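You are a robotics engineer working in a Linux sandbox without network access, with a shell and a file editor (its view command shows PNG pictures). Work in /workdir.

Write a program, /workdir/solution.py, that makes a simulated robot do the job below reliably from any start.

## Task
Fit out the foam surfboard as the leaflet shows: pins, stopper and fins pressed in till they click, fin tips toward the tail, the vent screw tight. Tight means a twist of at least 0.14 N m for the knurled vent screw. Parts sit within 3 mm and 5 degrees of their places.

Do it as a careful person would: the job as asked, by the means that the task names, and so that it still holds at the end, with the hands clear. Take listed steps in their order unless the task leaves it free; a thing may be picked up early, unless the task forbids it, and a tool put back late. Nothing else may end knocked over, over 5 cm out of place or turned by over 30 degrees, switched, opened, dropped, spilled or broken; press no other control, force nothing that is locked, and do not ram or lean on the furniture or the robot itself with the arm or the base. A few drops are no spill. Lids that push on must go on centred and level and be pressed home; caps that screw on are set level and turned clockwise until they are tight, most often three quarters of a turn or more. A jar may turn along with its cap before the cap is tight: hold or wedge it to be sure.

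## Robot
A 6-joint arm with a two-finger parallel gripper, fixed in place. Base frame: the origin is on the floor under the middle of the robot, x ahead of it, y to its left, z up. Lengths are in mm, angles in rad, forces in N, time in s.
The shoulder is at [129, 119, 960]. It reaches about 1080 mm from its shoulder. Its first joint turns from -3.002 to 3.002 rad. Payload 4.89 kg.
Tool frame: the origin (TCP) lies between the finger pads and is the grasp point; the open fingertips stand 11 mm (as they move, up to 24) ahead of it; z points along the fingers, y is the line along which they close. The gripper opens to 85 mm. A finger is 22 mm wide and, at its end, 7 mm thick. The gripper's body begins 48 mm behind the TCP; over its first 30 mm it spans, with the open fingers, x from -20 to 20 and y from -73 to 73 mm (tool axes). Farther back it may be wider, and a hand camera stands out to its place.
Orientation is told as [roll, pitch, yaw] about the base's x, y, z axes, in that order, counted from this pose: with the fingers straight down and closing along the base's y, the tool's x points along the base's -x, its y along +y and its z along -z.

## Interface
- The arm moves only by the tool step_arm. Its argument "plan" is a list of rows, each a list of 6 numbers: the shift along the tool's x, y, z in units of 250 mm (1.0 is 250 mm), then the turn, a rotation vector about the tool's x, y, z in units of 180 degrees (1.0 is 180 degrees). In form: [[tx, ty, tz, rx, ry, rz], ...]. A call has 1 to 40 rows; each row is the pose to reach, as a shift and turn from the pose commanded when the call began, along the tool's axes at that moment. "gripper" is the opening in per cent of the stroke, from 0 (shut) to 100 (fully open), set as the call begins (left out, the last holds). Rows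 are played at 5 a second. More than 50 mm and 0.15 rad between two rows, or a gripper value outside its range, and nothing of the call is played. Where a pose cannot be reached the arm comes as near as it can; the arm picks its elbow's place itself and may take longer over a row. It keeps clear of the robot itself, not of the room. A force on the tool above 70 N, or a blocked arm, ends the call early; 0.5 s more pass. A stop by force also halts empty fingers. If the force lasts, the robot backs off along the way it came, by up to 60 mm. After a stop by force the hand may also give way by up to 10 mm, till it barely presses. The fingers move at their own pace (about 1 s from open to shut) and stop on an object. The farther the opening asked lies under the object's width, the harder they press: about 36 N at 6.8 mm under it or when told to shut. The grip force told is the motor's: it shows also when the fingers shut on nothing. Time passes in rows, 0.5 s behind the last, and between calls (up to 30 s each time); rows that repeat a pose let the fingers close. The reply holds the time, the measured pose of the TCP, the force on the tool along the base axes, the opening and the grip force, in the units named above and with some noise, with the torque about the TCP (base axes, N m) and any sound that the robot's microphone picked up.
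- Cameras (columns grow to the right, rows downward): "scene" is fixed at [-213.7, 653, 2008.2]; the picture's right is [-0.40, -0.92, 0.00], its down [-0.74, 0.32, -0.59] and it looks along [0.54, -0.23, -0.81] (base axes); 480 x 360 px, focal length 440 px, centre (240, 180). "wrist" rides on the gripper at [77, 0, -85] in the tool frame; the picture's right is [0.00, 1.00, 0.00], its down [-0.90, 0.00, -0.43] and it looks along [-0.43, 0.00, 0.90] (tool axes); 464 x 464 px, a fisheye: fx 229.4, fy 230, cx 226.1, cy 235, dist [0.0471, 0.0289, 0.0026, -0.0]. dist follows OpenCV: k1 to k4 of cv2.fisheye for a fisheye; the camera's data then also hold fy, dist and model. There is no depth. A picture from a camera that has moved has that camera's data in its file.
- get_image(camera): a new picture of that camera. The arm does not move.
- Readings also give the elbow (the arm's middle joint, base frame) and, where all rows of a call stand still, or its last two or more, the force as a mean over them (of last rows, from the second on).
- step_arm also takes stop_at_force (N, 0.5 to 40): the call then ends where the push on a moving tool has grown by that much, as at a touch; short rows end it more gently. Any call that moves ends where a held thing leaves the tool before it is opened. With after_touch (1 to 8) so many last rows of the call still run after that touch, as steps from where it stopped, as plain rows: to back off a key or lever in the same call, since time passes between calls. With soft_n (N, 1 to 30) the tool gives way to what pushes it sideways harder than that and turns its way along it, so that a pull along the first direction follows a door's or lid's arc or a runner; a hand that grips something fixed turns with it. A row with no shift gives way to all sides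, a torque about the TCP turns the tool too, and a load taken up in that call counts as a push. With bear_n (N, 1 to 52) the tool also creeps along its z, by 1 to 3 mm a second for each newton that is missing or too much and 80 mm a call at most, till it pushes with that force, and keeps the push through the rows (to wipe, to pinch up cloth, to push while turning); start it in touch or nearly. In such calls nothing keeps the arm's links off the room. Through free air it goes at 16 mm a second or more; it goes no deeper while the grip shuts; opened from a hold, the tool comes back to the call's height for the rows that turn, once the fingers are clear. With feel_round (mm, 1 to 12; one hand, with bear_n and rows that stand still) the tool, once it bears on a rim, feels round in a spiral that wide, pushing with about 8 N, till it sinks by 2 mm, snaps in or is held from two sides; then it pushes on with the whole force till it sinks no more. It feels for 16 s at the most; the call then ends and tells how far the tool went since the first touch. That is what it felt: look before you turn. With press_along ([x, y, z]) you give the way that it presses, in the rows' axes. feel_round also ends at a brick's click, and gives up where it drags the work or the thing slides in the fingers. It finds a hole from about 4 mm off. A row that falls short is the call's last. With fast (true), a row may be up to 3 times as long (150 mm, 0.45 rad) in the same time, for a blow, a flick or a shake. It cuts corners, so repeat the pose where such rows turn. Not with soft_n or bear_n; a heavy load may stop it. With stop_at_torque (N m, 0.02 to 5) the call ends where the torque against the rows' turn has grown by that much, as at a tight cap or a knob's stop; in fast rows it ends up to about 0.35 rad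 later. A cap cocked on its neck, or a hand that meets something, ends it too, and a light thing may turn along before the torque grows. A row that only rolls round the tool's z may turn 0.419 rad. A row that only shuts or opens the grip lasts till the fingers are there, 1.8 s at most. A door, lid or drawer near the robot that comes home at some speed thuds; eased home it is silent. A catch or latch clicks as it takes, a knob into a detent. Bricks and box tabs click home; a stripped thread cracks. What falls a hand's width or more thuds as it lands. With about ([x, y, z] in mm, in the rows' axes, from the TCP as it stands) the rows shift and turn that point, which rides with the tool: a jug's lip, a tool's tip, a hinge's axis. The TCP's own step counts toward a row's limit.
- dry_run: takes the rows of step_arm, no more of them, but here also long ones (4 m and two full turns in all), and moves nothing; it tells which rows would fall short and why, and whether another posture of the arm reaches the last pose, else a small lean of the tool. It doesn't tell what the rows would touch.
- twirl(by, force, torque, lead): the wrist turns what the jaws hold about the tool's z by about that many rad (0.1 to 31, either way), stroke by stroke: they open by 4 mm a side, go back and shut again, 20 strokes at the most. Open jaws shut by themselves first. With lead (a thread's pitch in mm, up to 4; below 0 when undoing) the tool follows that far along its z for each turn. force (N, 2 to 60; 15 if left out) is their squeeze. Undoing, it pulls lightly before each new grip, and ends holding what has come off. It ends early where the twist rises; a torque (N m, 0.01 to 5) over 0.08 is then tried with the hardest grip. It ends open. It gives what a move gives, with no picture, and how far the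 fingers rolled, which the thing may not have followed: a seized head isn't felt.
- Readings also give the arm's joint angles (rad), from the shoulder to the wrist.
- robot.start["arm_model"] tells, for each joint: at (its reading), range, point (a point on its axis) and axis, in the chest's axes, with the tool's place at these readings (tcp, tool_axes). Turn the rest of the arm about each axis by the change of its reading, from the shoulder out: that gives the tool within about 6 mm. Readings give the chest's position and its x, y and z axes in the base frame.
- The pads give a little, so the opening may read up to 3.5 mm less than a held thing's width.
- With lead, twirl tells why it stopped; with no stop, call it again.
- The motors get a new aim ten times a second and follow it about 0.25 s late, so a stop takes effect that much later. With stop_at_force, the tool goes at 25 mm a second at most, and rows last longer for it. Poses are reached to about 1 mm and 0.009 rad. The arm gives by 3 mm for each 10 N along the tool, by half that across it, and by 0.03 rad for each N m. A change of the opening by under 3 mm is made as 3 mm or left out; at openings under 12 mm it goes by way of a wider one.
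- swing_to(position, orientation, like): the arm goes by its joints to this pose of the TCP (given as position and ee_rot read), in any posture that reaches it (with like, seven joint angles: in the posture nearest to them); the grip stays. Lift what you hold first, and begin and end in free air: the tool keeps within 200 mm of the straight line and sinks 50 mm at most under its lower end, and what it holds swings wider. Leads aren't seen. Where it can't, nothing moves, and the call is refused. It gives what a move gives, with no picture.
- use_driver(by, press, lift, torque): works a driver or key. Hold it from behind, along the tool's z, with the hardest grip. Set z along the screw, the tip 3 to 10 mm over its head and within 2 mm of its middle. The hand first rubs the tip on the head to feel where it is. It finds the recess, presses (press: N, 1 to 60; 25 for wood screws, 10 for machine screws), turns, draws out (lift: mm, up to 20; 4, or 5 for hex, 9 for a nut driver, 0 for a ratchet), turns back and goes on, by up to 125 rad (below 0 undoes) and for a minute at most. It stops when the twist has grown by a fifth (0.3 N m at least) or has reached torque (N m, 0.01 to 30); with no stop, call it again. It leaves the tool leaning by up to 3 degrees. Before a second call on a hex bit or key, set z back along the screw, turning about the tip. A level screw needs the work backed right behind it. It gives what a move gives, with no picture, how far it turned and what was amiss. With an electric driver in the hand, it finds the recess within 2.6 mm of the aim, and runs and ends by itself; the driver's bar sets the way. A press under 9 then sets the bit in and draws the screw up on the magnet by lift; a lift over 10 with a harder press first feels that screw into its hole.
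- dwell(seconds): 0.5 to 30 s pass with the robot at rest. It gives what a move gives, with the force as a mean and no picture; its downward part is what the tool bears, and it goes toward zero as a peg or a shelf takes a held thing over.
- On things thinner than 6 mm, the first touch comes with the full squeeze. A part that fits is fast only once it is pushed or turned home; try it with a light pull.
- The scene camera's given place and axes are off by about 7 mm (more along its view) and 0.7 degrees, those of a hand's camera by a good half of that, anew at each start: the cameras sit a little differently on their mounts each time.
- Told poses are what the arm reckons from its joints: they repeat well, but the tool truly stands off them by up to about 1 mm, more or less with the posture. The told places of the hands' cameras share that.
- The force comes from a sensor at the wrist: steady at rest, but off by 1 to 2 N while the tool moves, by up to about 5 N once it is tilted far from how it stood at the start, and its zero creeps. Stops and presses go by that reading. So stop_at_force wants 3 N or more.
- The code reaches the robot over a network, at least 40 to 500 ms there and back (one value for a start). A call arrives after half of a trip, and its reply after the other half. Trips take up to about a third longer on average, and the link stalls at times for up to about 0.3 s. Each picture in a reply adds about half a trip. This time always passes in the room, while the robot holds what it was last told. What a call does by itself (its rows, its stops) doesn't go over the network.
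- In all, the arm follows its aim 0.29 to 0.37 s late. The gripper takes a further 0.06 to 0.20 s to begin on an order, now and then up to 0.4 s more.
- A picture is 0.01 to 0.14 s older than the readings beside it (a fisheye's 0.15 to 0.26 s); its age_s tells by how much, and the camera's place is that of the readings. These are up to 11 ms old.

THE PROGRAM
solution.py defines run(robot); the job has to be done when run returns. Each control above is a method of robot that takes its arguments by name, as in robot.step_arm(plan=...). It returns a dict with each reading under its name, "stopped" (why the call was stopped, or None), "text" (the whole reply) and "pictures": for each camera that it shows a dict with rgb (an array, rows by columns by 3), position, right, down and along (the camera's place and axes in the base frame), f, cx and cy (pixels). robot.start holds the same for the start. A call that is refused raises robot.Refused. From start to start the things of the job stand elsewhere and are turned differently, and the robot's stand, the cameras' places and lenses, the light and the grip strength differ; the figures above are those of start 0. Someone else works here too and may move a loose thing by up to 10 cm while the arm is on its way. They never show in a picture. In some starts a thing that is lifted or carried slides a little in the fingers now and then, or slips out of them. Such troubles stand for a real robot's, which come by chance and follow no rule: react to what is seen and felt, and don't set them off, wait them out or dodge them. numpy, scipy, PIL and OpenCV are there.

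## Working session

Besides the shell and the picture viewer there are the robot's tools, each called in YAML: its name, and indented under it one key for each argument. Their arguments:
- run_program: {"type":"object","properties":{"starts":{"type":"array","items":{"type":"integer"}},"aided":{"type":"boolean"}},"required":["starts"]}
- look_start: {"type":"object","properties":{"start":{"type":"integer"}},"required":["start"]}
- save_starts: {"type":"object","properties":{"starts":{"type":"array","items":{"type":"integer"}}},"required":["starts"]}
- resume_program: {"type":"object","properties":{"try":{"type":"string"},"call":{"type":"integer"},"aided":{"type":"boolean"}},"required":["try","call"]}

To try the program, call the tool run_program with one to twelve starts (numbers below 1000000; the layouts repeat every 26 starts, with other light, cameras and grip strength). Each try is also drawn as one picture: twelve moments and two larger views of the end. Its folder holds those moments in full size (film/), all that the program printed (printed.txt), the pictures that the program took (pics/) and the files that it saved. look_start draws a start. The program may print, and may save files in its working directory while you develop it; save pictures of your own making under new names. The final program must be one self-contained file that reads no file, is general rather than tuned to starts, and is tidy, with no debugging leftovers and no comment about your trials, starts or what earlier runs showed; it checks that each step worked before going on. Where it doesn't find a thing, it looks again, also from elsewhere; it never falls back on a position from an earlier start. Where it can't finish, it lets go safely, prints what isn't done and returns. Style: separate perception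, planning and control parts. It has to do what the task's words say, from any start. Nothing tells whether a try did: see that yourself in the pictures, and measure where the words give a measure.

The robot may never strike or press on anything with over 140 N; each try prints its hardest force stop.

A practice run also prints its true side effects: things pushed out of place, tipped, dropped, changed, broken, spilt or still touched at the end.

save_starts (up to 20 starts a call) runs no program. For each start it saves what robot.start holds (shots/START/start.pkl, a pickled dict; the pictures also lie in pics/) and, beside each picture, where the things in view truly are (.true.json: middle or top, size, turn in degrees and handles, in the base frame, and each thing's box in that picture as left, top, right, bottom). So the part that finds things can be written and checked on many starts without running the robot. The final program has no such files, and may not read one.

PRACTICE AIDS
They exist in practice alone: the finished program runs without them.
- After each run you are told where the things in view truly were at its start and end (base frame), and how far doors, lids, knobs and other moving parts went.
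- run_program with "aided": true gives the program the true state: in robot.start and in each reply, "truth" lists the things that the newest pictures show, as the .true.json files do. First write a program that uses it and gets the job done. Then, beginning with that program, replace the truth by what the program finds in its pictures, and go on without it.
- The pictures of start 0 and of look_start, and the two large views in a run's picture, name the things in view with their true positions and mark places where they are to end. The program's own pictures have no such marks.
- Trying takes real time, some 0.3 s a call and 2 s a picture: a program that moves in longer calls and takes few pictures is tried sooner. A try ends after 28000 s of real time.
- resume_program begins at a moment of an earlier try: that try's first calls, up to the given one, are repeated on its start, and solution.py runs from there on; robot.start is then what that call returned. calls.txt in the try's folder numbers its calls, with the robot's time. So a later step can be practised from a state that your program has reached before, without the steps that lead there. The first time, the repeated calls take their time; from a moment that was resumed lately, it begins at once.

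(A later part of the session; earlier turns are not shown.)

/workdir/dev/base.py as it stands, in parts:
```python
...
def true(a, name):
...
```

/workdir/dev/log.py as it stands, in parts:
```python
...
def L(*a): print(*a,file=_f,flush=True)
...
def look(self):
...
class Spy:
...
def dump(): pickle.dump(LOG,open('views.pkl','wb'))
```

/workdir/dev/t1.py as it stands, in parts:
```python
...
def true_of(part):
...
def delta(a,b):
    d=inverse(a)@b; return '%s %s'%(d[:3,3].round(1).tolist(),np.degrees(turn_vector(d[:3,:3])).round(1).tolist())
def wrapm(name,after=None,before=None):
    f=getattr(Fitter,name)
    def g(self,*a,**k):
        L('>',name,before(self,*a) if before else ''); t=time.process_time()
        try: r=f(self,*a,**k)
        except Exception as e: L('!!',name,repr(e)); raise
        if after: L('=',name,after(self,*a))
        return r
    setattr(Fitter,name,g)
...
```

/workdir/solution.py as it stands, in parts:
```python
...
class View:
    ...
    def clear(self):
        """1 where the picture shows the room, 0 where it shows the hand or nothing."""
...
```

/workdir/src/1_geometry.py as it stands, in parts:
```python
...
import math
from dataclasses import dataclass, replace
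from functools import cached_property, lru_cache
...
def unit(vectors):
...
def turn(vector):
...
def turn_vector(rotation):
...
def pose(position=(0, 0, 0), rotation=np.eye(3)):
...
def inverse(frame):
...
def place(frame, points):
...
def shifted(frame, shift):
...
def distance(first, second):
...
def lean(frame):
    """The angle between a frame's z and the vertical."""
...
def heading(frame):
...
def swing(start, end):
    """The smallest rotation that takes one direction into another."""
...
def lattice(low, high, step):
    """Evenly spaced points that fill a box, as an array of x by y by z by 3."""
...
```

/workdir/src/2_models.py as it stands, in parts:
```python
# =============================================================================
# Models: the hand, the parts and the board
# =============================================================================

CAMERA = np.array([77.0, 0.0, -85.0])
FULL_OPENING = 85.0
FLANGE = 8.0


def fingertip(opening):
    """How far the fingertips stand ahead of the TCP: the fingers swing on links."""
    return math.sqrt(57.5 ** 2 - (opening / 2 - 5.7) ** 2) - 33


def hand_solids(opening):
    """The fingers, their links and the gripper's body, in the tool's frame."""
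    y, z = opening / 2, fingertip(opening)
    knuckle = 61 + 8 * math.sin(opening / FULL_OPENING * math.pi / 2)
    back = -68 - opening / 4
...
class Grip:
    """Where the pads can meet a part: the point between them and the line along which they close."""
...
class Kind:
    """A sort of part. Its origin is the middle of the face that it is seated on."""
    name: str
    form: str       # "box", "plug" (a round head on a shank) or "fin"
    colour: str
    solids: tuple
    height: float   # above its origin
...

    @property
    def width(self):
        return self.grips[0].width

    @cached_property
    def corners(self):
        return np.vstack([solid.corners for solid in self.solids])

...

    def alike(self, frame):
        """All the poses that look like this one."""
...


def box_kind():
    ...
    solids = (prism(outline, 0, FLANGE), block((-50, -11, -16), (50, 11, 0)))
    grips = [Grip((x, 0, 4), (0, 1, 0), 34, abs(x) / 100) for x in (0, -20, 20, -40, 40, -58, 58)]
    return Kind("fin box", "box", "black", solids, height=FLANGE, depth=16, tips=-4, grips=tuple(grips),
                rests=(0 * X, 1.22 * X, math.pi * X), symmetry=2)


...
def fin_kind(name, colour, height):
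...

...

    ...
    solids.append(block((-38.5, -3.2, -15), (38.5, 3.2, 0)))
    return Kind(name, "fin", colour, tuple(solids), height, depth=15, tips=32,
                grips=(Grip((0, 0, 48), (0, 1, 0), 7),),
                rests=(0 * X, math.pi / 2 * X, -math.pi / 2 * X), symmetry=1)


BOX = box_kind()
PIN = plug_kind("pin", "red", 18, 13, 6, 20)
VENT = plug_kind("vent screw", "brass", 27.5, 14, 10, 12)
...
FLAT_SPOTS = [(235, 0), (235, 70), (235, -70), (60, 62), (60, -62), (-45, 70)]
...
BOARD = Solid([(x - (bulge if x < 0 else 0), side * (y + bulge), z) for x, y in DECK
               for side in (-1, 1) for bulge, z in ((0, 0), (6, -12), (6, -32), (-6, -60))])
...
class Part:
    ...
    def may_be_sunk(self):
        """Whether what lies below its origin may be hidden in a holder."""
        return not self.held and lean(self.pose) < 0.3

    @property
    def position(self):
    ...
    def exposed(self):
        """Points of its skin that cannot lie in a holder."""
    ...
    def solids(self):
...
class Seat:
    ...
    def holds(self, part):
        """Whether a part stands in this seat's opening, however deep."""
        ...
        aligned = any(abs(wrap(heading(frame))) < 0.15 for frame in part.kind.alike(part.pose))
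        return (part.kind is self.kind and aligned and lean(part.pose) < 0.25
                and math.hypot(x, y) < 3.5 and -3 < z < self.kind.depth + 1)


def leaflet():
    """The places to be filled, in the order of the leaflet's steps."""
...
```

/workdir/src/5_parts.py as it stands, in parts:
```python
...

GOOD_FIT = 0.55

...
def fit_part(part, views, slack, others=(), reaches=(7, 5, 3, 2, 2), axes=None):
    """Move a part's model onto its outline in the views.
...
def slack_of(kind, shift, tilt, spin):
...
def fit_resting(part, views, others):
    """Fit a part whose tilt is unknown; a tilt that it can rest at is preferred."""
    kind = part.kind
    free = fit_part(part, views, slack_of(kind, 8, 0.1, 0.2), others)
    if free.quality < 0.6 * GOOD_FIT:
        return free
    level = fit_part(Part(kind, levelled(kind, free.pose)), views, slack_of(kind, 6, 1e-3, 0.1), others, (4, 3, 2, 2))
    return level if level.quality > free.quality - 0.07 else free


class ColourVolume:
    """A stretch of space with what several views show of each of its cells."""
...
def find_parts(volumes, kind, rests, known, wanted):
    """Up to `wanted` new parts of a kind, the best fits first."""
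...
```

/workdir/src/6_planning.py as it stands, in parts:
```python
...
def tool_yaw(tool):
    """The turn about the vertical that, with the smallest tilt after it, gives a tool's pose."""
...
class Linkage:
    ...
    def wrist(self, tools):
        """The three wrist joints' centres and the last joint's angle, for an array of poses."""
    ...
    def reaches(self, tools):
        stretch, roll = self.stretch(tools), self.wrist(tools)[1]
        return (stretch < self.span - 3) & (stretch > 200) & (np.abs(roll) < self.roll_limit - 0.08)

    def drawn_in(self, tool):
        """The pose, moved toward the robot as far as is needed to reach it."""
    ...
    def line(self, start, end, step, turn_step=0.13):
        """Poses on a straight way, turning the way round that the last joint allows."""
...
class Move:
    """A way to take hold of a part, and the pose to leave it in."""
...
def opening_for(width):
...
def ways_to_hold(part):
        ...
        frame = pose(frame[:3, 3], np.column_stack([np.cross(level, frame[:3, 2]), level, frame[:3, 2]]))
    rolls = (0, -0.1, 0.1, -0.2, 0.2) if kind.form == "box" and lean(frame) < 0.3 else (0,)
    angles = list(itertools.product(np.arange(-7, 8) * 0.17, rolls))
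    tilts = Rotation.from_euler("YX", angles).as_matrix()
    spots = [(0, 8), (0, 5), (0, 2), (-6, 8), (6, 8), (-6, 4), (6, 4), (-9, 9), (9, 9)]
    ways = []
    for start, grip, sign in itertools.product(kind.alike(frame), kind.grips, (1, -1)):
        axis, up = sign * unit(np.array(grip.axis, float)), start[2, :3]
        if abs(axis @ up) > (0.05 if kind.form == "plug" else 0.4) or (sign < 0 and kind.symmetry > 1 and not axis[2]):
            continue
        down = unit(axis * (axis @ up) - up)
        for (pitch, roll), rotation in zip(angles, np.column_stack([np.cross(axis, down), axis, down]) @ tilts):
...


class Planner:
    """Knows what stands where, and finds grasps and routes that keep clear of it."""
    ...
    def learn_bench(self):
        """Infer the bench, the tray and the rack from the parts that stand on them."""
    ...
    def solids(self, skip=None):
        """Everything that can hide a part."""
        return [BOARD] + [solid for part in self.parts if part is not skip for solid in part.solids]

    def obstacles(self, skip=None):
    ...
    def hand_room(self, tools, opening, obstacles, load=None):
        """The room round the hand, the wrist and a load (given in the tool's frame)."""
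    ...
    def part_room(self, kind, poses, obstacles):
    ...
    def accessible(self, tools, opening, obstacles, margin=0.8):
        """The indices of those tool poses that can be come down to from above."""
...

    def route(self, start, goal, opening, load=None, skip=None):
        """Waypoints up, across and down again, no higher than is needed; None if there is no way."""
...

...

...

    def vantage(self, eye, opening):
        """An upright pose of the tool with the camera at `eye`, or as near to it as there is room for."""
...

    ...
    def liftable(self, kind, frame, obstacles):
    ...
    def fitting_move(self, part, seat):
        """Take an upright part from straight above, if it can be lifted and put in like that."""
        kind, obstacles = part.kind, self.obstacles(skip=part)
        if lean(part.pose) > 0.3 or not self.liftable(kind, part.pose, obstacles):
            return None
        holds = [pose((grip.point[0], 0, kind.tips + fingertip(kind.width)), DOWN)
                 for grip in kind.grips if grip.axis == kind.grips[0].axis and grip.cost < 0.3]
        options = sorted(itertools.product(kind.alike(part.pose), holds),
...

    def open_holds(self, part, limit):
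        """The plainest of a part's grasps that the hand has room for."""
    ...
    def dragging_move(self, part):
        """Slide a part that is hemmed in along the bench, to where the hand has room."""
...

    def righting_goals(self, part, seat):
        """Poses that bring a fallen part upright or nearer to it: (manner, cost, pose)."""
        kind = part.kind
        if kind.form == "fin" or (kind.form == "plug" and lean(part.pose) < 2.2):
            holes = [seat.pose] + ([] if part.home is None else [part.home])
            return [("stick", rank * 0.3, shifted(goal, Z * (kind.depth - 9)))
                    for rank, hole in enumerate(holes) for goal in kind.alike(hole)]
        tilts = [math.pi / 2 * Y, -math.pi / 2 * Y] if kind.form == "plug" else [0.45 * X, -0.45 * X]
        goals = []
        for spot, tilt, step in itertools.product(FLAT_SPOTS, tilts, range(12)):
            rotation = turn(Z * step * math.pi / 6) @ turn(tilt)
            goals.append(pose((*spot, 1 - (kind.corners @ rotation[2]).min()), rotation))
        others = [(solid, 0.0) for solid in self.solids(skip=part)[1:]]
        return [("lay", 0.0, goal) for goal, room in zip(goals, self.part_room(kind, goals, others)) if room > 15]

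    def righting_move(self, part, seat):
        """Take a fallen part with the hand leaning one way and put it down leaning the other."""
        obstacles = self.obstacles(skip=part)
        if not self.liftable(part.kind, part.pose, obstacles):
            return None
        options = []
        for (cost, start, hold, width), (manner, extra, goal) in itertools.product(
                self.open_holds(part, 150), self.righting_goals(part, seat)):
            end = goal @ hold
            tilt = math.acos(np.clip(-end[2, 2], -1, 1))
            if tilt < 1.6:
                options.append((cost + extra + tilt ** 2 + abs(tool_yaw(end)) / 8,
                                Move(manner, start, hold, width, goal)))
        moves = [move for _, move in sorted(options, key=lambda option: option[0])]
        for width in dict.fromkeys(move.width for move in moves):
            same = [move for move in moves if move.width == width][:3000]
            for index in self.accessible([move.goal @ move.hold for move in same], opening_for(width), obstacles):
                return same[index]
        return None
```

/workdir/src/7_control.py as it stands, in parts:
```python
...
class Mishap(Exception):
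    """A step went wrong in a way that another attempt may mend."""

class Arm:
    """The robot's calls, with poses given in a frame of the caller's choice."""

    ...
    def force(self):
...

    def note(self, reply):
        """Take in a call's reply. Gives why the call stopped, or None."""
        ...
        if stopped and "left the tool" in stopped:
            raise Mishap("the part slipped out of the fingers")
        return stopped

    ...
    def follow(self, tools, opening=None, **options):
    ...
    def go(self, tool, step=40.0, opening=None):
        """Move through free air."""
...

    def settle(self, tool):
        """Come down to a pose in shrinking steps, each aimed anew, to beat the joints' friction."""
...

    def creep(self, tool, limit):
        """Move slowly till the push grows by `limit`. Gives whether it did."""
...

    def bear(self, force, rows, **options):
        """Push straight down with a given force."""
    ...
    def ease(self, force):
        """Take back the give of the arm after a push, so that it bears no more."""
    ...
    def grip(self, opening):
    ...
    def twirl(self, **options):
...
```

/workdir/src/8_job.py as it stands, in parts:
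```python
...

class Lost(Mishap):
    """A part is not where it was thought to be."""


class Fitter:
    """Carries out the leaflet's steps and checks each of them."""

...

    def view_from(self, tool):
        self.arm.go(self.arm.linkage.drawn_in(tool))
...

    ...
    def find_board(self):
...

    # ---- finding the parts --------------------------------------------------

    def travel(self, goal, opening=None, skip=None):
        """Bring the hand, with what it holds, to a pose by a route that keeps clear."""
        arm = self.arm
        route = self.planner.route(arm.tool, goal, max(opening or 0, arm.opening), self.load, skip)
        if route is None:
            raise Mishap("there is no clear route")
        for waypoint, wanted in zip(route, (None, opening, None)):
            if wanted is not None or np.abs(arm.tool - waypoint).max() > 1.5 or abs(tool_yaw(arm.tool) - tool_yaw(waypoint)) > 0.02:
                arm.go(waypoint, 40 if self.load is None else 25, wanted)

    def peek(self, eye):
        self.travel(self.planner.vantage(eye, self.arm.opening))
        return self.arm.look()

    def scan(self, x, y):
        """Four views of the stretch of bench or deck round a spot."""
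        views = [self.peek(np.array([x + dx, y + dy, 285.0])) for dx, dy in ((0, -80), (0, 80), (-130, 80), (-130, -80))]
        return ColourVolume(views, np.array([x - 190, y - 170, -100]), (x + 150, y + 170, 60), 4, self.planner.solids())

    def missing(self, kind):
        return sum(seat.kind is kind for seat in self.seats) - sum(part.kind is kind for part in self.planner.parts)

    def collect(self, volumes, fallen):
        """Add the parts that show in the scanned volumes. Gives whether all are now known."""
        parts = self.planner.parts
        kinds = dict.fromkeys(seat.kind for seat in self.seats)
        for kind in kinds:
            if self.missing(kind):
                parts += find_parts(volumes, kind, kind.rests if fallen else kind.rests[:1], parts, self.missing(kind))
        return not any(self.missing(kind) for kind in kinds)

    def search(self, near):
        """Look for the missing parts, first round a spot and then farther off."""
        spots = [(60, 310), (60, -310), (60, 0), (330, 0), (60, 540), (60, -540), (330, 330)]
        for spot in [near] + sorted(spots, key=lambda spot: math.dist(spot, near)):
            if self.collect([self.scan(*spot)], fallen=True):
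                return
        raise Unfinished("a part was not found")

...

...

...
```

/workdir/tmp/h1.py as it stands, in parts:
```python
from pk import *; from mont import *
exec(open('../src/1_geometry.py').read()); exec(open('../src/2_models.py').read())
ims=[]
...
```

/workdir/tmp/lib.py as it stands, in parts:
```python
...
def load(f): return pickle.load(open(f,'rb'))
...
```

```bash
cd /workdir
python3 - <<'EOF'
p='src/2_models.py'; s=open(p).read()
s=s.replace('''    grips = [Grip((x, 0, 4), (0, 1, 0), 34, abs(x) / 100) for x in (0, -20, 20, -40, 40, -58, 58)]
''','''    grips = [Grip((x, 0, 4), (0, 1, 0), 34, abs(x) / 100) for x in (0, -20, 20, -40, 40, -58, 58)]
    grips += [Grip((x, 0, -12), (0, 1, 0), 22, 0.5 + abs(x) / 100) for x in (0, -35, 35)]
    grips += [Grip((x, 8, -4), (0, 0, 1), 24, 0.5 + abs(x) / 100) for x in (0, -35, 35)]
''')
s=s.replace('''    return Kind(name, "fin", colour, tuple(solids), height, depth=15, tips=32,
                grips=(Grip((0, 0, 48), (0, 1, 0), 7),),
                rests=(0 * X, math.pi / 2 * X, -math.pi / 2 * X), symmetry=1)
''','''    grips = [Grip((0, 0, 48), (0, 1, 0), 7)]
    for (low, rear, _), (high, _, front) in (sections[3:5], sections[2:4]):
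        span = np.array([front - rear, 0, (high - low) * height])
        grips.append(Grip(tuple((rear, 0, low * height) + span / 2), tuple(unit(span)), np.linalg.norm(span) + 2, 0.5))
    return Kind(name, "fin", colour, tuple(solids), height, depth=15, tips=32, grips=tuple(grips),
                rests=(0 * X, math.pi / 2 * X, -math.pi / 2 * X, 0.25 * Y, -0.25 * Y), symmetry=1)
''')
s=s.replace('''        return not self.held and lean(self.pose) < 0.3
''','''        return not self.held and self.stands
''').replace('''    @property
    def may_be_sunk(self):''','''    @property
    def stands(self):
        return lean(self.pose) < 0.36

    @property
    def may_be_sunk(self):''')
s=s.replace('''aligned and lean(part.pose) < 0.25
                and math.hypot(x, y) < 3.5 and -3 < z < self.kind.depth + 1)''','''aligned and lean(part.pose) < (0.04 if self.kind.form == "fin" else 0.15)
                and math.hypot(x, y) < 3 and -4 < z < self.kind.depth - 4)''')
open(p,'w').write(s)

p='src/5_parts.py'; s=open(p).read()
s=s.replace('''    free = fit_part(part, views, slack_of(kind, 8, 0.1, 0.2), others)
    if free.quality < 0.6 * GOOD_FIT:
        return free
''','''    free = fit_part(part, views, slack_of(kind, 8, 0.1, 0.2), others)
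    if free.quality < 0.4 * GOOD_FIT:
        return free
    if free.quality < 0.85:
        free = fit_part(Part(kind, free.pose), views, slack_of(kind, 8, 0.15, 0.2), others)
''')
s=s.replace('GOOD_FIT = 0.55','GOOD_FIT = 0.6')
open(p,'w').write(s)

p='src/6_planning.py'; s=open(p).read()
s=s.replace('''        return (stretch < self.span - 3) & (stretch > 200) & (np.abs(roll) < self.roll_limit - 0.08)
''','''        return (stretch < self.span - 3) & (stretch > 200) & (np.abs(roll) < self.roll_limit - 0.08)
''')
old=s[s.index('    def route(self, start'):s.index('    def vantage(self')]
new='''    def route(self, start, goal, opening, load=None):
        """Waypoints up, across and down again; None if there is no way.

        The way is no higher than it must be, and a load goes round what it would have to be lifted far over.
        """
        obstacles = self.obstacles()

        def room(first, second):
            return self.hand_room([first] + self.linkage.line(first, second, 10), opening, obstacles, load).min()

        snug = min(3, *self.hand_room([start, goal], opening, obstacles, load)) - 1.5
        lowest = max(start[2, 3], goal[2, 3])
        options = [(rise, None) for rise in np.arange(0, 340 - min(lowest, 250), 8)]
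        if load is not None:
            options += [(rise, turn(Z * k * math.pi / 4) @ X * 170) for rise in range(0, 40, 8) for k in range(8)]
        for rise, detour in sorted(options, key=lambda option: option[0] + 40 * (option[1] is not None)):
            way = [self.linkage.drawn_in(shifted(tool, Z * (lowest + rise - tool[2, 3]))) for tool in (start, goal)]
            if detour is not None:
                way.insert(1, shifted(way[1], detour))
                if not self.linkage.reaches(way[1]):
                    continue
            if (all(room(*leg) > 10 for leg in zip(way, way[1:]))
                    and min(room(start, way[0]), room(way[-1], goal)) > snug):
                return way + [goal]
        return None

    def way_out(self, tool, opening):
        """Where to draw the open hand to from a part that it has let go of."""
        back = -tool[:3, 2]
        obstacles = [(solid, 0.0) for solid, _ in self.obstacles()]
        ways = [[shifted(tool, direction * length) for length in range(4, 60, 5)]
                for direction in (Z, back, unit(back * (1, 1, 0.2)))]
        rooms = [self.hand_room(way, opening, obstacles).min() for way in ways]
        return self.linkage.drawn_in(ways[np.minimum(rooms, 1.5).argmax()][-1])

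'''
s=s.replace(old,new)
s=s.replace('''        return [BOARD] + [solid for part in self.parts if part is not skip for solid in part.solids]
''','''        return [BOARD] + [solid for part in self.parts if part is not skip and not part.held for solid in part.solids]
''')
s=s.replace('''                 for part in self.parts if part is not skip for solid in part.solids]
''','''                 for part in self.parts if part is not skip and not part.held for solid in part.solids]
''')
s=s.replace('''        if lean(part.pose) > 0.3 or not self.liftable''','''        if not part.stands or not self.liftable''')
s=s.replace('''if grip.axis == kind.grips[0].axis and grip.cost < 0.3]''','''if grip.cost < 0.3]''')
s=s.replace('''kind.form == "box" and lean(frame) < 0.3 else''','''kind.form == "box" and part.stands else''')
s=s.replace('''    spots = [(0, 8), (0, 5), (0, 2), (-6, 8), (6, 8), (-6, 4), (6, 4), (-9, 9), (9, 9)]
''','''    spots = [(0, 8), (0, 5), (-6, 8), (6, 8), (-6, 4), (6, 4), (-9, 9), (9, 9), (0, 3), (-9, 3), (9, 3), (-6, 1), (6, 1)]
''')
s=s.replace('''        if abs(axis @ up) > (0.05 if kind.form == "plug" else 0.4) or (sign < 0 and kind.symmetry > 1 and not axis[2]):
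            continue
''','''        mirrored = sign < 0 and kind.symmetry > 1 and not axis[2]
        if mirrored or abs(axis @ up) > (0.05 if kind.form == "plug" else 0.45) or (grip.point @ up) < -8:
            continue
''')
s=s.replace("(grip.point @ up) < -8","np.dot(grip.point, up) < -7")
old=s[s.index('    def righting_goals('):]
new='''    def righting_goals(self, part, seat):
        """Where to leave a fallen part upright or nearer to it: (cost, manner, goal, its pose when let go)."""
        kind = part.kind
        if kind.form == "fin" or (kind.form == "plug" and lean(part.pose) < 2.2):
            holes = [part.home] if kind is VENT else [seat.pose, part.home]
            return [(rank * 0.5, "stick", goal, shifted(goal, Z * (kind.depth - 9)))
                    for rank, hole in enumerate(holes) for goal in kind.alike(hole)]
        tilts = [math.pi / 2 * Y] if kind.form == "plug" else [0 * X, 0.4 * X] if lean(part.pose) < 2 else [1.9 * X]
        others = [(solid, 0.0) for solid in self.solids(skip=part)[1:]]
        goals = []
        for spot, tilt, sign, step in itertools.product(FLAT_SPOTS, tilts, (1, -1), range(12)):
            rotation = turn(Z * step * math.pi / 6) @ turn(sign * tilt)
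            goal = pose((*spot, 1 - (kind.corners @ rotation[2]).min()), rotation)
            if self.part_room(kind, [goal], others)[0] > 15:
                goals += [(fall / 20, "lay", shifted(goal, Z * fall), shifted(goal, Z * fall))
                          for fall in ((0, 10, 20) if kind.form == "box" else (0,))]
        return goals

    def righting_move(self, part, seat):
        """Take a fallen part with the hand leaning one way, and put it down leaning the other."""
        obstacles = self.obstacles(skip=part)
        if not self.liftable(part.kind, part.pose, obstacles):
            return None
        goals, options = self.righting_goals(part, seat), []
        ends = np.array([goal[3] for goal in goals]).reshape(-1, 4, 4)
        for cost, start, hold, width in self.open_holds(part, 200):
            tools = ends @ hold
            costs = cost + np.arccos(np.clip(-tools[:, 2, 2], -1, 1)) ** 2 + np.abs(self.linkage.wrist(tools)[1]) / 8
            options += [(costs[index] + goals[index][0], tools[index], Move(goals[index][1], start, hold, width, goals[index][2]))
                        for index in np.flatnonzero(self.linkage.reaches(tools) & (tools[:, 2, 2] < -0.3))]
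        options.sort(key=lambda option: option[0])
        for width in dict.fromkeys(move.width for _, _, move in options):
            same = [option for option in options if option[2].width == width][:4000]
            for index in self.accessible([tool for _, tool, _ in same], opening_for(width), obstacles):
                return same[index][2]
        return None

    def next_move(self, part, seat):
        """What to do with a part to bring it nearer to its seat; None if nothing can be done."""
        move = self.fitting_move(part, seat) if part.stands else self.righting_move(part, seat)
        return move or self.dragging_move(part)


'''
s=s.replace(old,new)
open(p,'w').write(s)

p='src/7_control.py'; s=open(p).read()
s=s.replace('''class Arm:
''','''class Lost(Mishap):
    """A part is not where it was thought to be."""


class Arm:
''')
s=s.replace('raise Mishap("the part slipped','raise Lost("the part slipped')
s=s[:s.index('    def settle(self')]+s[s.index('    def creep(self'):]
s=s[:s.index('    @property\n    def torque')]+s[s.index('    def note(self'):]
s=s.rstrip()+'''


class Hand:
    """Moves about the work, and takes, carries and fits one part at a time."""

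    OFFSETS = sorted(lattice((-3, -3, 0), (3, 3, 0), 1.5).reshape(-1, 3), key=np.linalg.norm)

    def __init__(self, arm, planner):
        self.arm, self.planner = arm, planner
        self.part = None    # the part in the fingers
        self.load = None    # the same, with its pose in the tool's frame
        self.skews = []     # how far to the side the camera has seen held parts that were centred

    def travel(self, goal, opening=None):
        """Go to a pose by a route that keeps clear."""
        arm = self.arm
        route = self.planner.route(arm.tool, goal, max(opening or 0, arm.opening), self.load)
        if route is None:
            raise Mishap("there is no clear route")
        for leg, waypoint in enumerate(route):
            wanted = opening if leg == 1 else None
            if wanted or distance(arm.tool, waypoint) > 1.5 or np.abs(arm.tool - waypoint)[:3, :3].max() > 0.02:
                arm.go(waypoint, 40 if self.load is None else 25, wanted)

    def peek(self, eye):
        """A view from about the given place."""
        self.travel(self.planner.vantage(eye, self.arm.opening))
        return self.arm.look()

    # ---- taking and leaving ---------------------------------------------------

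    def take(self, part, move, views):
        """Close the fingers on a part, after a last look at it."""
        arm, kind = self.arm, part.kind
        opening, others = opening_for(move.width), self.planner.solids(skip=part)
        part.pose, grasp = move.start, move.start @ move.hold
        tips = place(grasp, Z * fingertip(opening))[2] - 11 * math.hypot(*grasp[:2, 2])
        rise = 14 + np.clip(part.exposed[:, 2].max() - tips, 0, 70)
        self.travel(arm.linkage.drawn_in(shifted(grasp, Z * rise)), opening)
        last = arm.look()
        if fit_part(part, [last], slack_of(kind, 1, 1e-3, 0.01), others, (3, 2)).quality < 0.4:
            raise Lost(f"the {kind.name} was moved")
        part.pose = fit_part(part, views + [last], slack_of(kind, 2, 1e-3, 0.02), others, (3, 2, 2)).pose
        grasp = part.pose @ move.hold
        if not arm.creep(shifted(grasp, Z * 8), 6):
            arm.creep(grasp, 6)
        if distance(arm.tool, grasp) > 3.5:
            raise Lost(f"the fingers met something beside the {kind.name}")
        offset = inverse(arm.tool) @ grasp
        arm.grip(0)
        if not -5 < arm.opening - move.width < 8:
            raise Lost(f"the fingers did not close on the {kind.name}")
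        in_pads = pose(offset[:3, 3] * (1, 0, 1), turn(turn_vector(offset[:3, :3]) * Y))
        in_pads[1, 3] = np.median(self.skews or [0])
        self.part, self.load = part, Part(kind, in_pads @ inverse(move.hold), held=True)
        part.held = True

    @property
    def held_pose(self):
        return self.arm.tool @ self.load.pose

    def tool_for(self, frame):
        """The tool's pose that puts the held part at a given pose."""
        return frame @ inverse(self.load.pose)

    def pads(self):
        """A frame between the pads, with y along their closing and z as near to up as can be."""
        tool = self.arm.tool
        side = tool[:3, 1]
        ahead = unit(np.cross(side, Z))
        return pose(place(tool, Z * (fingertip(self.arm.opening) - 8)), np.column_stack([ahead, side, np.cross(ahead, side)]))

    def check_hold(self):
        """Look at the held part, and take account of any slide in the fingers."""
        view, kind = self.arm.look(), self.load.kind
        held = Part(kind, self.held_pose, held=True)
        firm = fit_part(held, [view], (0.3, 0.5, 0.5, 0.005, 0.005, 0.005), axes=self.pads())
        loose = fit_part(held, [view], (0.5, 0.5, 4.0, 0.02, 0.05, 0.01), axes=self.pads())
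        self.held_fits = (view, held, firm, loose)
        slid = np.abs(place(loose.pose, kind.corners) - place(firm.pose, kind.corners)).max() > 1.5
        fit = loose if slid and loose.quality > firm.quality - 0.03 else firm
        if fit.quality > 0.45:
            self.load.pose = inverse(view.tool) @ fit.pose
            if kind.form != "fin":
                self.skews.append(place(self.load.pose, Z * kind.height / 2)[1])

    def let_go(self):
        """Open the fingers and draw them clear."""
        arm = self.arm
        if self.load is not None:
            self.part.pose, self.part.held = self.held_pose, False
        self.part = self.load = None
        arm.grip(opening_for(arm.opening))
        arm.go(self.planner.way_out(arm.tool, arm.opening), 12)

    def make_safe(self):
        """Set down whatever is still held, and draw back."""
        arm = self.arm
        try:
            if self.load is not None and arm.opening > 3:
                arm.creep(shifted(arm.tool, -Z * (self.held_pose[2, 3] - self.planner.bench)), 4)
        except Lost:
            pass
        self.let_go()

    # ---- moving a held part -------------------------------------------------

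    def drag(self, goal):
        start = self.held_pose
        self.arm.go(self.tool_for(shifted(start, Z * 2)))
        self.arm.go(self.tool_for(shifted(goal, Z * 2)), 10)
        self.arm.creep(self.tool_for(shifted(goal, -Z)), 4)

    def carry(self, goal):
        """Lift the held part out of its place and bring it to a pose."""
        if self.arm.creep(shifted(self.arm.tool, Z * (self.load.kind.depth + 6)), 15):
            raise Mishap(f"the {self.load.kind.name} is caught")
        self.travel(self.tool_for(goal))

    def depth_in(self, hole):
        """How deep the held part's lower end is in an opening; `hole` is its pose when fully in."""
        return hole[2, 3] + self.load.kind.depth - self.held_pose[2, 3]

    def touch_down(self, hole, offset):
        """Lower the held part toward an opening till it is well in or meets something."""
        arm = self.arm
        mouth = self.tool_for(shifted(hole, offset + Z * self.load.kind.depth))
        arm.go(shifted(mouth, Z * 12), 10)
        if not arm.creep(shifted(mouth, Z * 4), 4):
            arm.creep(shifted(mouth, -Z * 9), 4)
        return self.depth_in(hole)

    def enter(self, hole):
        """Get the held part into an opening, feeling for it if need be."""
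        arm, kind = self.arm, self.load.kind
        for offset in self.OFFSETS[:5 if kind.form == "plug" else 21]:
            if self.touch_down(hole, offset) > 5:
                return
            arm.bear(8, 6, **({"feel_round": 5} if kind.form == "plug" else {}))
            arm.ease(8)
            if self.depth_in(hole) > 4:
                return
            arm.go(shifted(arm.tool, Z * 8))
            if kind.form != "fin":
                self.check_hold()
        raise Mishap(f"the {kind.name} does not go in")

    # ---- making a held part fast --------------------------------------------

    def lower(self):
        """Let a box down into its pocket till the fingertips nearly meet the deck."""
        arm = self.arm
        arm.creep(shifted(arm.tool, Z * (1 + fingertip(arm.opening) - arm.tool[2, 3])), 6)

    def clicks(self, force):
        self.arm.sounds = ""
        self.arm.bear(force, 13)
        self.arm.ease(force)
        return "snap" in self.arm.sounds or "click" in self.arm.sounds

    def withstands_pull(self):
        self.arm.ease(16)
        pull = -self.arm.force[2]
        self.arm.ease(-8)
        return pull > 5

    def press(self, seat):
        """Push a part that stands in its seat down till it clicks."""
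        if not (self.clicks(24) or self.clicks(32) or (self.depth_in(seat) > self.load.kind.depth - 3
                                                       and self.withstands_pull())):
            raise Mishap(f"the {self.load.kind.name} did not click")

    def set_fin(self, seat):
        """Press a fin into its slot. The camera sees it only edge on, so a slide is told by touch."""
        arm = self.arm
        depth = self.touch_down(seat, 0 * Y)
        if depth < -2:
            # It hangs lower than it was taken, and then it also droops toward its heavy tail.
            droop = self.held_pose[:3, 1] * -0.035
            pads = pose(self.pads()[:3, 3])
            self.load.pose = inverse(arm.tool) @ pads @ pose(Z * (depth + 1.3), turn(droop)) @ inverse(pads) @ self.held_pose
            self.touch_down(seat, 0 * Y)
        for aside in (1.3, -1.3, 2.6, -2.6, None):
            before = self.depth_in(seat)
            if self.clicks(24):
                return
            if self.depth_in(seat) - before > 3 or aside is None:
                raise Mishap(f"the {self.load.kind.name} went in aslant")
            arm.go(shifted(arm.tool, Z * 8))
            self.touch_down(seat, aside * Y)

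    def screw(self, seat):
        """Turn the vent screw in till it is tight."""
        arm = self.arm
        self.touch_down(seat, 0 * Y)
        arm.bear(4, 5)
        self.part.pose, self.part.held, self.load = seat, False, None
        for _ in range(5):
            arm.twirl(by=12, force=15, torque=0.3, lead=1.75)
            if "torque asked" in arm.reply["text"]:
                return
        raise Mishap("the vent screw does not come tight")


'''
open(p,'w').write(s)

p='src/8_job.py'; s=open(p).read()
board=s[s.index('    def view_from(self'):s.index('    # ---- finding the parts')]
s='''# =============================================================================
# The job
# =============================================================================

class Unfinished(Exception):
    """The job cannot be carried on."""


class Scout:
    """Takes the camera to where things can be seen, and keeps the planner's picture of them true."""

    STRETCHES = [(60, -310), (60, 310), (60, 0), (330, 0), (60, 540), (60, -540), (330, 330)]

    def __init__(self, hand, kinds):
        self.hand, self.arm, self.planner = hand, hand.arm, hand.planner
        self.kinds = kinds  # one entry for each part that the job needs

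'''+board+'''    # ---- finding the parts --------------------------------------------------

    def scan(self, x, y):
        """Four views of the stretch of bench or deck round a spot."""
        views = [self.hand.peek(np.array([x + dx, y + dy, 285.0]))
                 for dx, dy in ((0, -80), (0, 80), (-130, 80), (-130, -80))]
        return ColourVolume(views, np.array([x - 190, y - 170, -100]), (x + 150, y + 170, 60), 4, self.planner.solids())

    def missing(self):
        return Counter(self.kinds) - Counter(part.kind for part in self.planner.parts)

    def survey(self):
        """Find all the parts; they are laid out upright on both sides of the board."""
        parts = self.planner.parts
        volumes = [self.scan(*spot) for spot in self.STRETCHES[:2]]
        for kind, count in self.missing().items():
            parts += find_parts(volumes, kind, kind.rests[:1], parts, count)
        self.search((30, 280))
        self.planner.learn_bench()

    def search(self, near):
        """Look for missing parts, however they lie: first round a spot, then farther off."""
        parts = self.planner.parts
        for spot in [near] + sorted(self.STRETCHES, key=lambda spot: math.dist(spot, near)):
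            if not self.missing():
                return
            volume = self.scan(*spot)
            for kind, count in self.missing().items():
                for part in find_parts([volume], kind, kind.rests, parts, count + 2):
                    if self.missing()[kind]:
                        parts.append(part)
                        try:
                            self.examine(part)
                        except Lost:
                            parts.remove(part)
        if self.missing():
            raise Unfinished("not found: " + ", ".join(kind.name for kind in self.missing()))

    def close_views(self, part):
        """Two views of a part, one from each side."""
        aside = 95 if part.kind.form == "fin" else 70
        eyes = [part.middle + (-45, side * aside, 165) for side in (-1, 1)]
        return [self.hand.peek(eye) for eye in sorted(eyes, key=lambda eye: math.dist(eye, self.arm.tool[:3, 3]))]

    def examine(self, part):
        """Measure a part's pose afresh. Gives the views that show it."""
        views = self.close_views(part)
        fit = fit_resting(part, views, self.planner.solids(skip=part))
        self.last_fit = fit
        if not fit.good:
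            raise Lost(f"the {part.kind.name} is not where it was")
        part.pose = fit.pose
        return views

    def sits_right(self, part):
        """Whether the pictures show a part in the pose that it was put in."""
        slack = np.array([0.3, 0.3, 3, 1, 1, 1]) * slack_of(part.kind, 1, 0.01, 0.01)
        fit = fit_part(part, self.close_views(part), slack, self.planner.solids(skip=part))
        self.last_fit = fit
        off = np.abs(place(fit.pose, part.kind.corners) - place(part.pose, part.kind.corners)).max()
        return fit.quality > 0.45 and off < (4 if part.kind is PIN else 2.8)


class Fitter:
    """Carries out the leaflet's steps in their order, and checks each of them."""

    def __init__(self, robot):
        self.seats = leaflet()
        arm = Arm(robot)
        self.planner = Planner(arm.linkage)
        self.hand = Hand(arm, self.planner)
        self.scout = Scout(self.hand, [seat.kind for seat in self.seats])

    def choose(self, seat):
        """The part to use next: one that has strayed comes first, one that is hemmed in last."""
        fitted = [other.part for other in self.seats]
        spare = [part for part in self.planner.parts if part.kind is seat.kind and part not in fitted]
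        spare.sort(key=lambda part: (part.stands and part.position[2] < -20, distance(part.pose, seat.pose)))
        return next((part for part in spare if not part.stands or self.planner.fitting_move(part, seat)), spare[0])

    def advance(self, seat, part):
        """Bring a part one move nearer to being fast in its seat."""
        hand, kind = self.hand, part.kind
        views = self.scout.examine(part)
        move = self.planner.next_move(part, seat)
        if move is None:
            raise Unfinished(f"the {kind.name} lies where the fingers cannot take it")
        hand.take(part, move, views)
        if move.manner == "drag":
            hand.drag(move.goal)
        elif move.manner == "lay":
            hand.carry(shifted(move.goal, Z * 12))
            hand.arm.creep(hand.tool_for(move.goal), 4)
        elif move.manner == "stick":
            hand.carry(shifted(move.goal, Z * (kind.depth + 14)))
            hand.check_hold()
            hand.enter(move.goal)
        else:
            self.fit(part, move.goal, in_place=seat.holds(part))
            part.pose, part.held, hand.load = move.goal, False, None
        hand.let_go()
        if move.manner == "fit":
            if not self.scout.sits_right(part):
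                raise Mishap(f"the {kind.name} does not sit right")
            seat.part = part

    def fit(self, part, goal, in_place):
        """Make the held part fast at its goal."""
        hand, kind = self.hand, part.kind
        if in_place and kind not in (BOX, VENT):
            return hand.press(goal)
        if kind.form == "fin":
            hand.carry(shifted(goal, Z * (kind.depth + 22)))
            return hand.set_fin(goal)
        hand.carry(shifted(goal, (12, 0, kind.depth + 16)))
        hand.check_hold()
        if kind is VENT:
            return hand.screw(goal)
        hand.enter(goal)
        return hand.lower() if kind is BOX else hand.press(goal)

    def fill(self, seat):
        for _ in range(12):
            part = self.choose(seat)
            try:
                self.advance(seat, part)
            except Mishap as mishap:
                print(f"{seat.name}: {mishap}")
                self.hand.make_safe()
                if isinstance(mishap, Lost):
                    self.planner.parts.remove(part)
                    self.scout.search(part.position[:2])
                    self.planner.parts[-1].home = part.home
            if seat.part is not None:
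                return
        raise Unfinished(f"the {seat.name} could not be fitted")

    def work(self):
        self.scout.find_board()
        self.scout.survey()
        for seat in self.seats:
            self.fill(seat)
        self.hand.peek(np.array([0, 0, 320.0]))


def run(robot):
    fitter = Fitter(robot)
    try:
        fitter.work()
    except (Unfinished, Mishap, robot.Refused) as trouble:
        print(f"Stopped: {trouble}")
    left = [seat.name for seat in fitter.seats if seat.part is None]
    print("Not done: " + ", ".join(left) if left else "The board is fitted out.")
'''
open(p,'w').write(s)
p='src/1_geometry.py'; s=open(p).read()
s=s.replace('from dataclasses','from collections import Counter\nfrom dataclasses')
open(p,'w').write(s)

p='dev/t1.py'; s=open(p).read()
s=s[:s.index('def wrapm')]+'''def wrapm(cls,name,after=None,before=None):
    f=getattr(cls,name)
    def g(self,*a,**k):
        if before: L('>',name,before(self,*a))
        try: r=f(self,*a,**k)
        except Exception as e: L('!!',name,repr(e)); raise
        if after: L('=',name,after(self,*a))
        return r
    setattr(cls,name,g)
def ps(p): return '%s %s h%.1f lean%.1f true-est %s'%(p.kind.name,p.position.round(1).tolist(),math.degrees(heading(p.pose)),math.degrees(lean(p.pose)),true_of(p))
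def tl(T): return '%s yaw%.0f'%(np.degrees(turn_vector(swing(-Z,T[:3,2]))[:2]).round().tolist(),math.degrees(tool_yaw(T)))
wrapm(Fitter,'fill',before=lambda s,seat:seat.name)
wrapm(Scout,'examine',after=lambda s,p:'q%.2f '%s.last_fit.quality+ps(p))
wrapm(Hand,'take',after=lambda s,p,m,v:ps(p),before=lambda s,p,m,v:'%s tilt %s -> %s at %s w%.0f'%(m.manner,tl(m.start@m.hold),tl(m.goal@m.hold),m.goal[:3,3].round().tolist(),m.width))
def _h(s):
    v,h,f,l=s.held_fits; return 'firm q%.2f %s | loose q%.2f %s | true-prior %s'%(f.quality,delta(h.pose,f.pose),l.quality,delta(h.pose,l.pose),true_of(h))
wrapm(Hand,'check_hold',after=_h)
wrapm(Hand,'touch_down',after=lambda s,g,o:'%s depth %.1f true %s'%(np.round(o,1).tolist(),s.depth_in(g),true_of(Part(s.load.kind,s.held_pose))))
wrapm(Scout,'search',before=lambda s,n:'%s %s'%(np.round(n),[k.name for k in s.missing()]))
wrapm(Scout,'sits_right',after=lambda s,p:'q%.2f %s true %s'%(s.last_fit.quality,delta(p.pose,s.last_fit.pose),true_of(p)))
_run=run
def run(robot):
    try: _run(Spy(robot))
    finally: dump()
'''
open(p,'w').write(s)
EOF
cat > dev/drop.py <<'EOF'
# forced drops (development only): DROPS = how often each seat's part is dropped, ORDER = seats to fill
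_rng=np.random.default_rng(SEED)
_travel=Hand.travel; _fill=Fitter.fill; LEFT=[0]
def travel(self,goal,opening=None):
    if self.load is not None and LEFT[0]>0:
        LEFT[0]-=1; arm=self.arm
        route=self.planner.route(arm.tool,goal,arm.opening,self.load); arm.go(route[0],25)
        rows=[t for a,b in zip(route[:-2],route[1:-1]) for t in arm.linkage.line(a,b,25)]
        k=max(1,int(len(rows)*_rng.uniform(*SPAN))); arm.follow(rows[:k])
        L('DROP at',arm.tool[:3,3].round())
        try: arm.follow(rows[k:k+2] or rows[-1:],opening=opening_for(arm.opening))
        except Lost: pass
        arm.grip(0)
        raise Lost('dropped on purpose')
    return _travel(self,goal,opening)
Hand.travel=travel
def work(self):
    self.scout.find_board(); self.scout.survey()
    for i in ORDER:
        LEFT[0]=DROPS.get(i,0)
        try: self.fill(self.seats[i])
        except (Unfinished,Mishap) as e:
            print('FAILED',self.seats[i].name,e); L('FAILED',e)
            k=self.seats[i].kind; bad=[p for p in self.planner.parts if p.kind is k and not p.stands]
            for p in bad: self.planner.parts.remove(p)
            for k,n in self.scout.missing().items():
                for _ in range(n): self.scout.kinds.remove(k)
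Fitter.work=work
EOF
echo 'SEED=1; SPAN=(0.1,1); ORDER=[0,3,4,5,6,7,8,9,10]; DROPS={i:1 for i in range(3,11)}' > tmp/cfg.py
./mk.sh dev/log.py dev/t1.py tmp/cfg.py dev/drop.py; python3 -m pyflakes solution.py 2>/dev/null | head
```

```text
1785 solution.py
```

run_program:
  starts: [0,4]
  aided: true

```text
start 0: the program ran to its end; ended at 2135 s after 1685 calls; force stops 0; side effects: none; picture: runs/021_start0/film.png
truly, at the start (base frame, mm): fin box middle [391.0, 549.0, 752.0], turned -36.0 degrees; fin box middle [336.0, 595.0, 752.0], turned -50.0 degrees; fin box middle [276.0, 650.0, 752.0], turned -42.0 degrees; push pin middle [732.0, 174.0, 765.0], turned -45.0 degrees; push pin middle [775.0, 132.0, 765.0], turned -45.0 degrees; push pin middle [768.0, 210.0, 765.0], turned -45.0 degrees; push pin middle [810.0, 167.0, 765.0], turned -45.0 degrees; push pin middle [803.0, 245.0, 765.0], turned -45.0 degrees; push pin middle [846.0, 203.0, 765.0], turned -45.0 degrees; knurled vent screw middle [842.0, 284.0, 769.0], turned -45.0 degrees; leash stopper middle [884.0, 241.0, 768.0], turned -45.0 degrees; centre fin middle [403.0, 757.0, 810.0], turned -45.0 degrees; side fin middle [446.0, 715.0, 805.0], turned -45.0 degrees; side fin middle [488.0, 673.0, 805.0], turned -45.0 degrees
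truly, at the end (base frame, mm): fin box middle [580.0, 397.0, 826.0], turned -45.0 degrees; fin box middle [336.0, 595.0, 752.0], turned -50.0 degrees; fin box middle [276.0, 650.0, 752.0], turned -42.0 degrees; push pin middle [535.0, 352.0, 835.0], turned -167.0 degrees; push pin middle [775.0, 132.0, 765.0], turned -45.0 degrees; push pin middle [761.0, 318.0, 756.0], turned 39.0 degrees; push pin middle [626.0, 442.0, 835.0], turned -37.0 degrees; push pin middle [736.0, 374.0, 823.0], turned 136.0 degrees; knurled vent screw middle [761.0, 444.0, 844.0], turned -151.0 degrees; leash stopper middle [699.0, 205.0, 755.0], turned -125.0 degrees; centre fin middle [403.0, 757.0, 810.0], turned -45.0 degrees; side fin middle [446.0, 715.0, 805.0], turned -45.0 degrees; side fin middle [488.0, 673.0, 805.0], turned -45.0 degrees; leaflet middle [1123.0, 274.0, 873.0], turned -57.0 degrees
centre rear pin: dropped on purpose
centre front pin: dropped on purpose
left rear pin: dropped on purpose
FAILED left rear pin the pin lies where the fingers cannot take it
left front pin: dropped on purpose
left front pin: the part slipped out of the fingers
left front pin: the pin does not sit right
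left front pin: the pin does not sit right
left front pin: the pin does not sit right
left front pin: the pin does not sit right
left front pin: the pin does not sit right
left front pin: the pin does not sit right
left front pin: the pin does not sit right
left front pin: the pin does not sit right
left front pin: the pin does not sit right
left front pin: the pin does not sit right
FAILED left front pin the left front pin could not be fitted
right rear pin: dropped on purpose
right rear pin: the pin does not sit right
right rear pin: the pin does not sit right
right rear pin: the pin does not sit right
right rear pin: the pin does not sit right
right rear pin: the pin does not sit right
right rear pin: the pin does not sit right
right rear pin: the pin does not sit right
right rear pin: the pin does not sit right
right rear pin: the pin does not sit right
right rear pin: the pin does not sit right
FAILED right rear pin the right rear pin could not be fitted
right front pin: dropped on purpose
right front pin: the pin does not sit right
right front pin: the pin does not sit right
right front pin: the pin does not sit right
right front pin: the pin does not sit right
right front pin: the pin does not sit right
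right front pin: the pin does not sit right
right front pin: the pin does not sit right
right front pin: the pin does not sit right
right front pin: the pin does not sit right
right front pin: the pin does not sit right
right front pin: the pin does not sit right
FAILED right front pin the right front pin could not be fitted
vent screw: dropped on purpose
FAILED vent screw the vent screw lies where the fingers cannot take it
leash stopper: dropped on purpose
FAILED leash stopper the leash stopper lies where the fingers cannot take it
Not done: left fin box, right fin box, left rear pin, left front pin, right rear pin, right front pin, vent screw, leash stopper, right fin, left fin, centre fin

start 4: the program ran to its end; ended at 1969 s after 1478 calls; force stops 0; side effects: none; picture: runs/021_start4/film.png
truly, at the start (base frame, mm): fin box middle [672.0, 62.0, 752.0], turned -78.0 degrees; fin box middle [660.0, 168.0, 752.0], turned -90.0 degrees; fin box middle [655.0, 258.0, 752.0], turned -89.0 degrees; push pin middle [641.0, -395.0, 765.0], turned -90.0 degrees; push pin middle [641.0, -455.0, 765.0], turned -90.0 degrees; push pin middle [691.0, -395.0, 765.0], turned -90.0 degrees; push pin middle [691.0, -455.0, 765.0], turned -90.0 degrees; push pin middle [741.0, -395.0, 765.0], turned -90.0 degrees; push pin middle [741.0, -455.0, 765.0], turned -90.0 degrees; knurled vent screw middle [796.0, -395.0, 769.0], turned -90.0 degrees; leash stopper middle [796.0, -455.0, 768.0], turned -90.0 degrees; centre fin middle [821.0, 250.0, 810.0], turned -90.0 degrees; side fin middle [821.0, 190.0, 805.0], turned -90.0 degrees; side fin middle [821.0, 130.0, 805.0], turned -90.0 degrees
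truly, at the end (base frame, mm): fin box middle [672.0, 62.0, 752.0], turned -78.0 degrees; fin box middle [691.0, -130.0, 826.0], turned -90.0 degrees; fin box middle [655.0, 258.0, 752.0], turned -89.0 degrees; push pin middle [622.0, -179.0, 847.0], turned 101.0 degrees; push pin middle [641.0, -455.0, 765.0], turned -90.0 degrees; push pin middle [652.0, -273.0, 749.0], turned 0.0 degrees; push pin middle [875.0, -252.0, 830.0], turned -87.0 degrees; push pin middle [909.0, -273.0, 847.0], turned 104.0 degrees; push pin middle [732.0, -248.0, 839.0], turned 83.0 degrees; leash stopper middle [651.0, -210.0, 830.0], turned -16.0 degrees; centre fin middle [821.0, 250.0, 810.0], turned -90.0 degrees; side fin middle [821.0, 190.0, 805.0], turned -90.0 degrees; side fin middle [821.0, 130.0, 805.0], turned -90.0 degrees; leaflet middle [999.0, -579.0, 873.0], turned -102.0 degrees
centre rear pin: dropped on purpose
FAILED centre rear pin the pin lies where the fingers cannot take it
centre front pin: dropped on purpose
FAILED centre front pin the pin lies where the fingers cannot take it
left rear pin: dropped on purpose
FAILED left rear pin the pin lies where the fingers cannot take it
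left front pin: dropped on purpose
left front pin: the pin does not sit right
left front pin: the pin does not sit right
left front pin: the pin does not sit right
left front pin: the pin does not sit right
left front pin: the pin does not sit right
left front pin: the pin does not sit right
left front pin: the pin does not sit right
left front pin: the pin does not sit right
left front pin: the pin does not sit right
left front pin: the pin does not sit right
left front pin: the pin does not sit right
FAILED left front pin the left front pin could not be fitted
right rear pin: dropped on purpose
right rear pin: the pin is not where it was
FAILED right rear pin the pin lies where the fingers cannot take it
right front pin: dropped on purpose
right front pin: the pin is not where it was
right front pin: the pin does not sit right
right front pin: the pin does not sit right
right front pin: the pin does not sit right
right front pin: the pin does not sit right
right front pin: the pin does not sit right
right front pin: the pin does not sit right
right front pin: the pin does not sit right
right front pin: the pin does not sit right
right front pin: the pin does not sit right
FAILED right front pin the right front pin could not be fitted
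vent screw: dropped on purpose
FAILED vent screw not found: vent screw
leash stopper: dropped on purpose
leash stopper: the leash stopper did not click
leash stopper: the leash stopper did not click
leash stopper: the leash stopper did not click
Not done: left fin box, right fin box, centre rear pin, centre front pin, left rear pin, left front pin, right rear pin, right front pin, vent screw, right fin, left fin, centre fin
```

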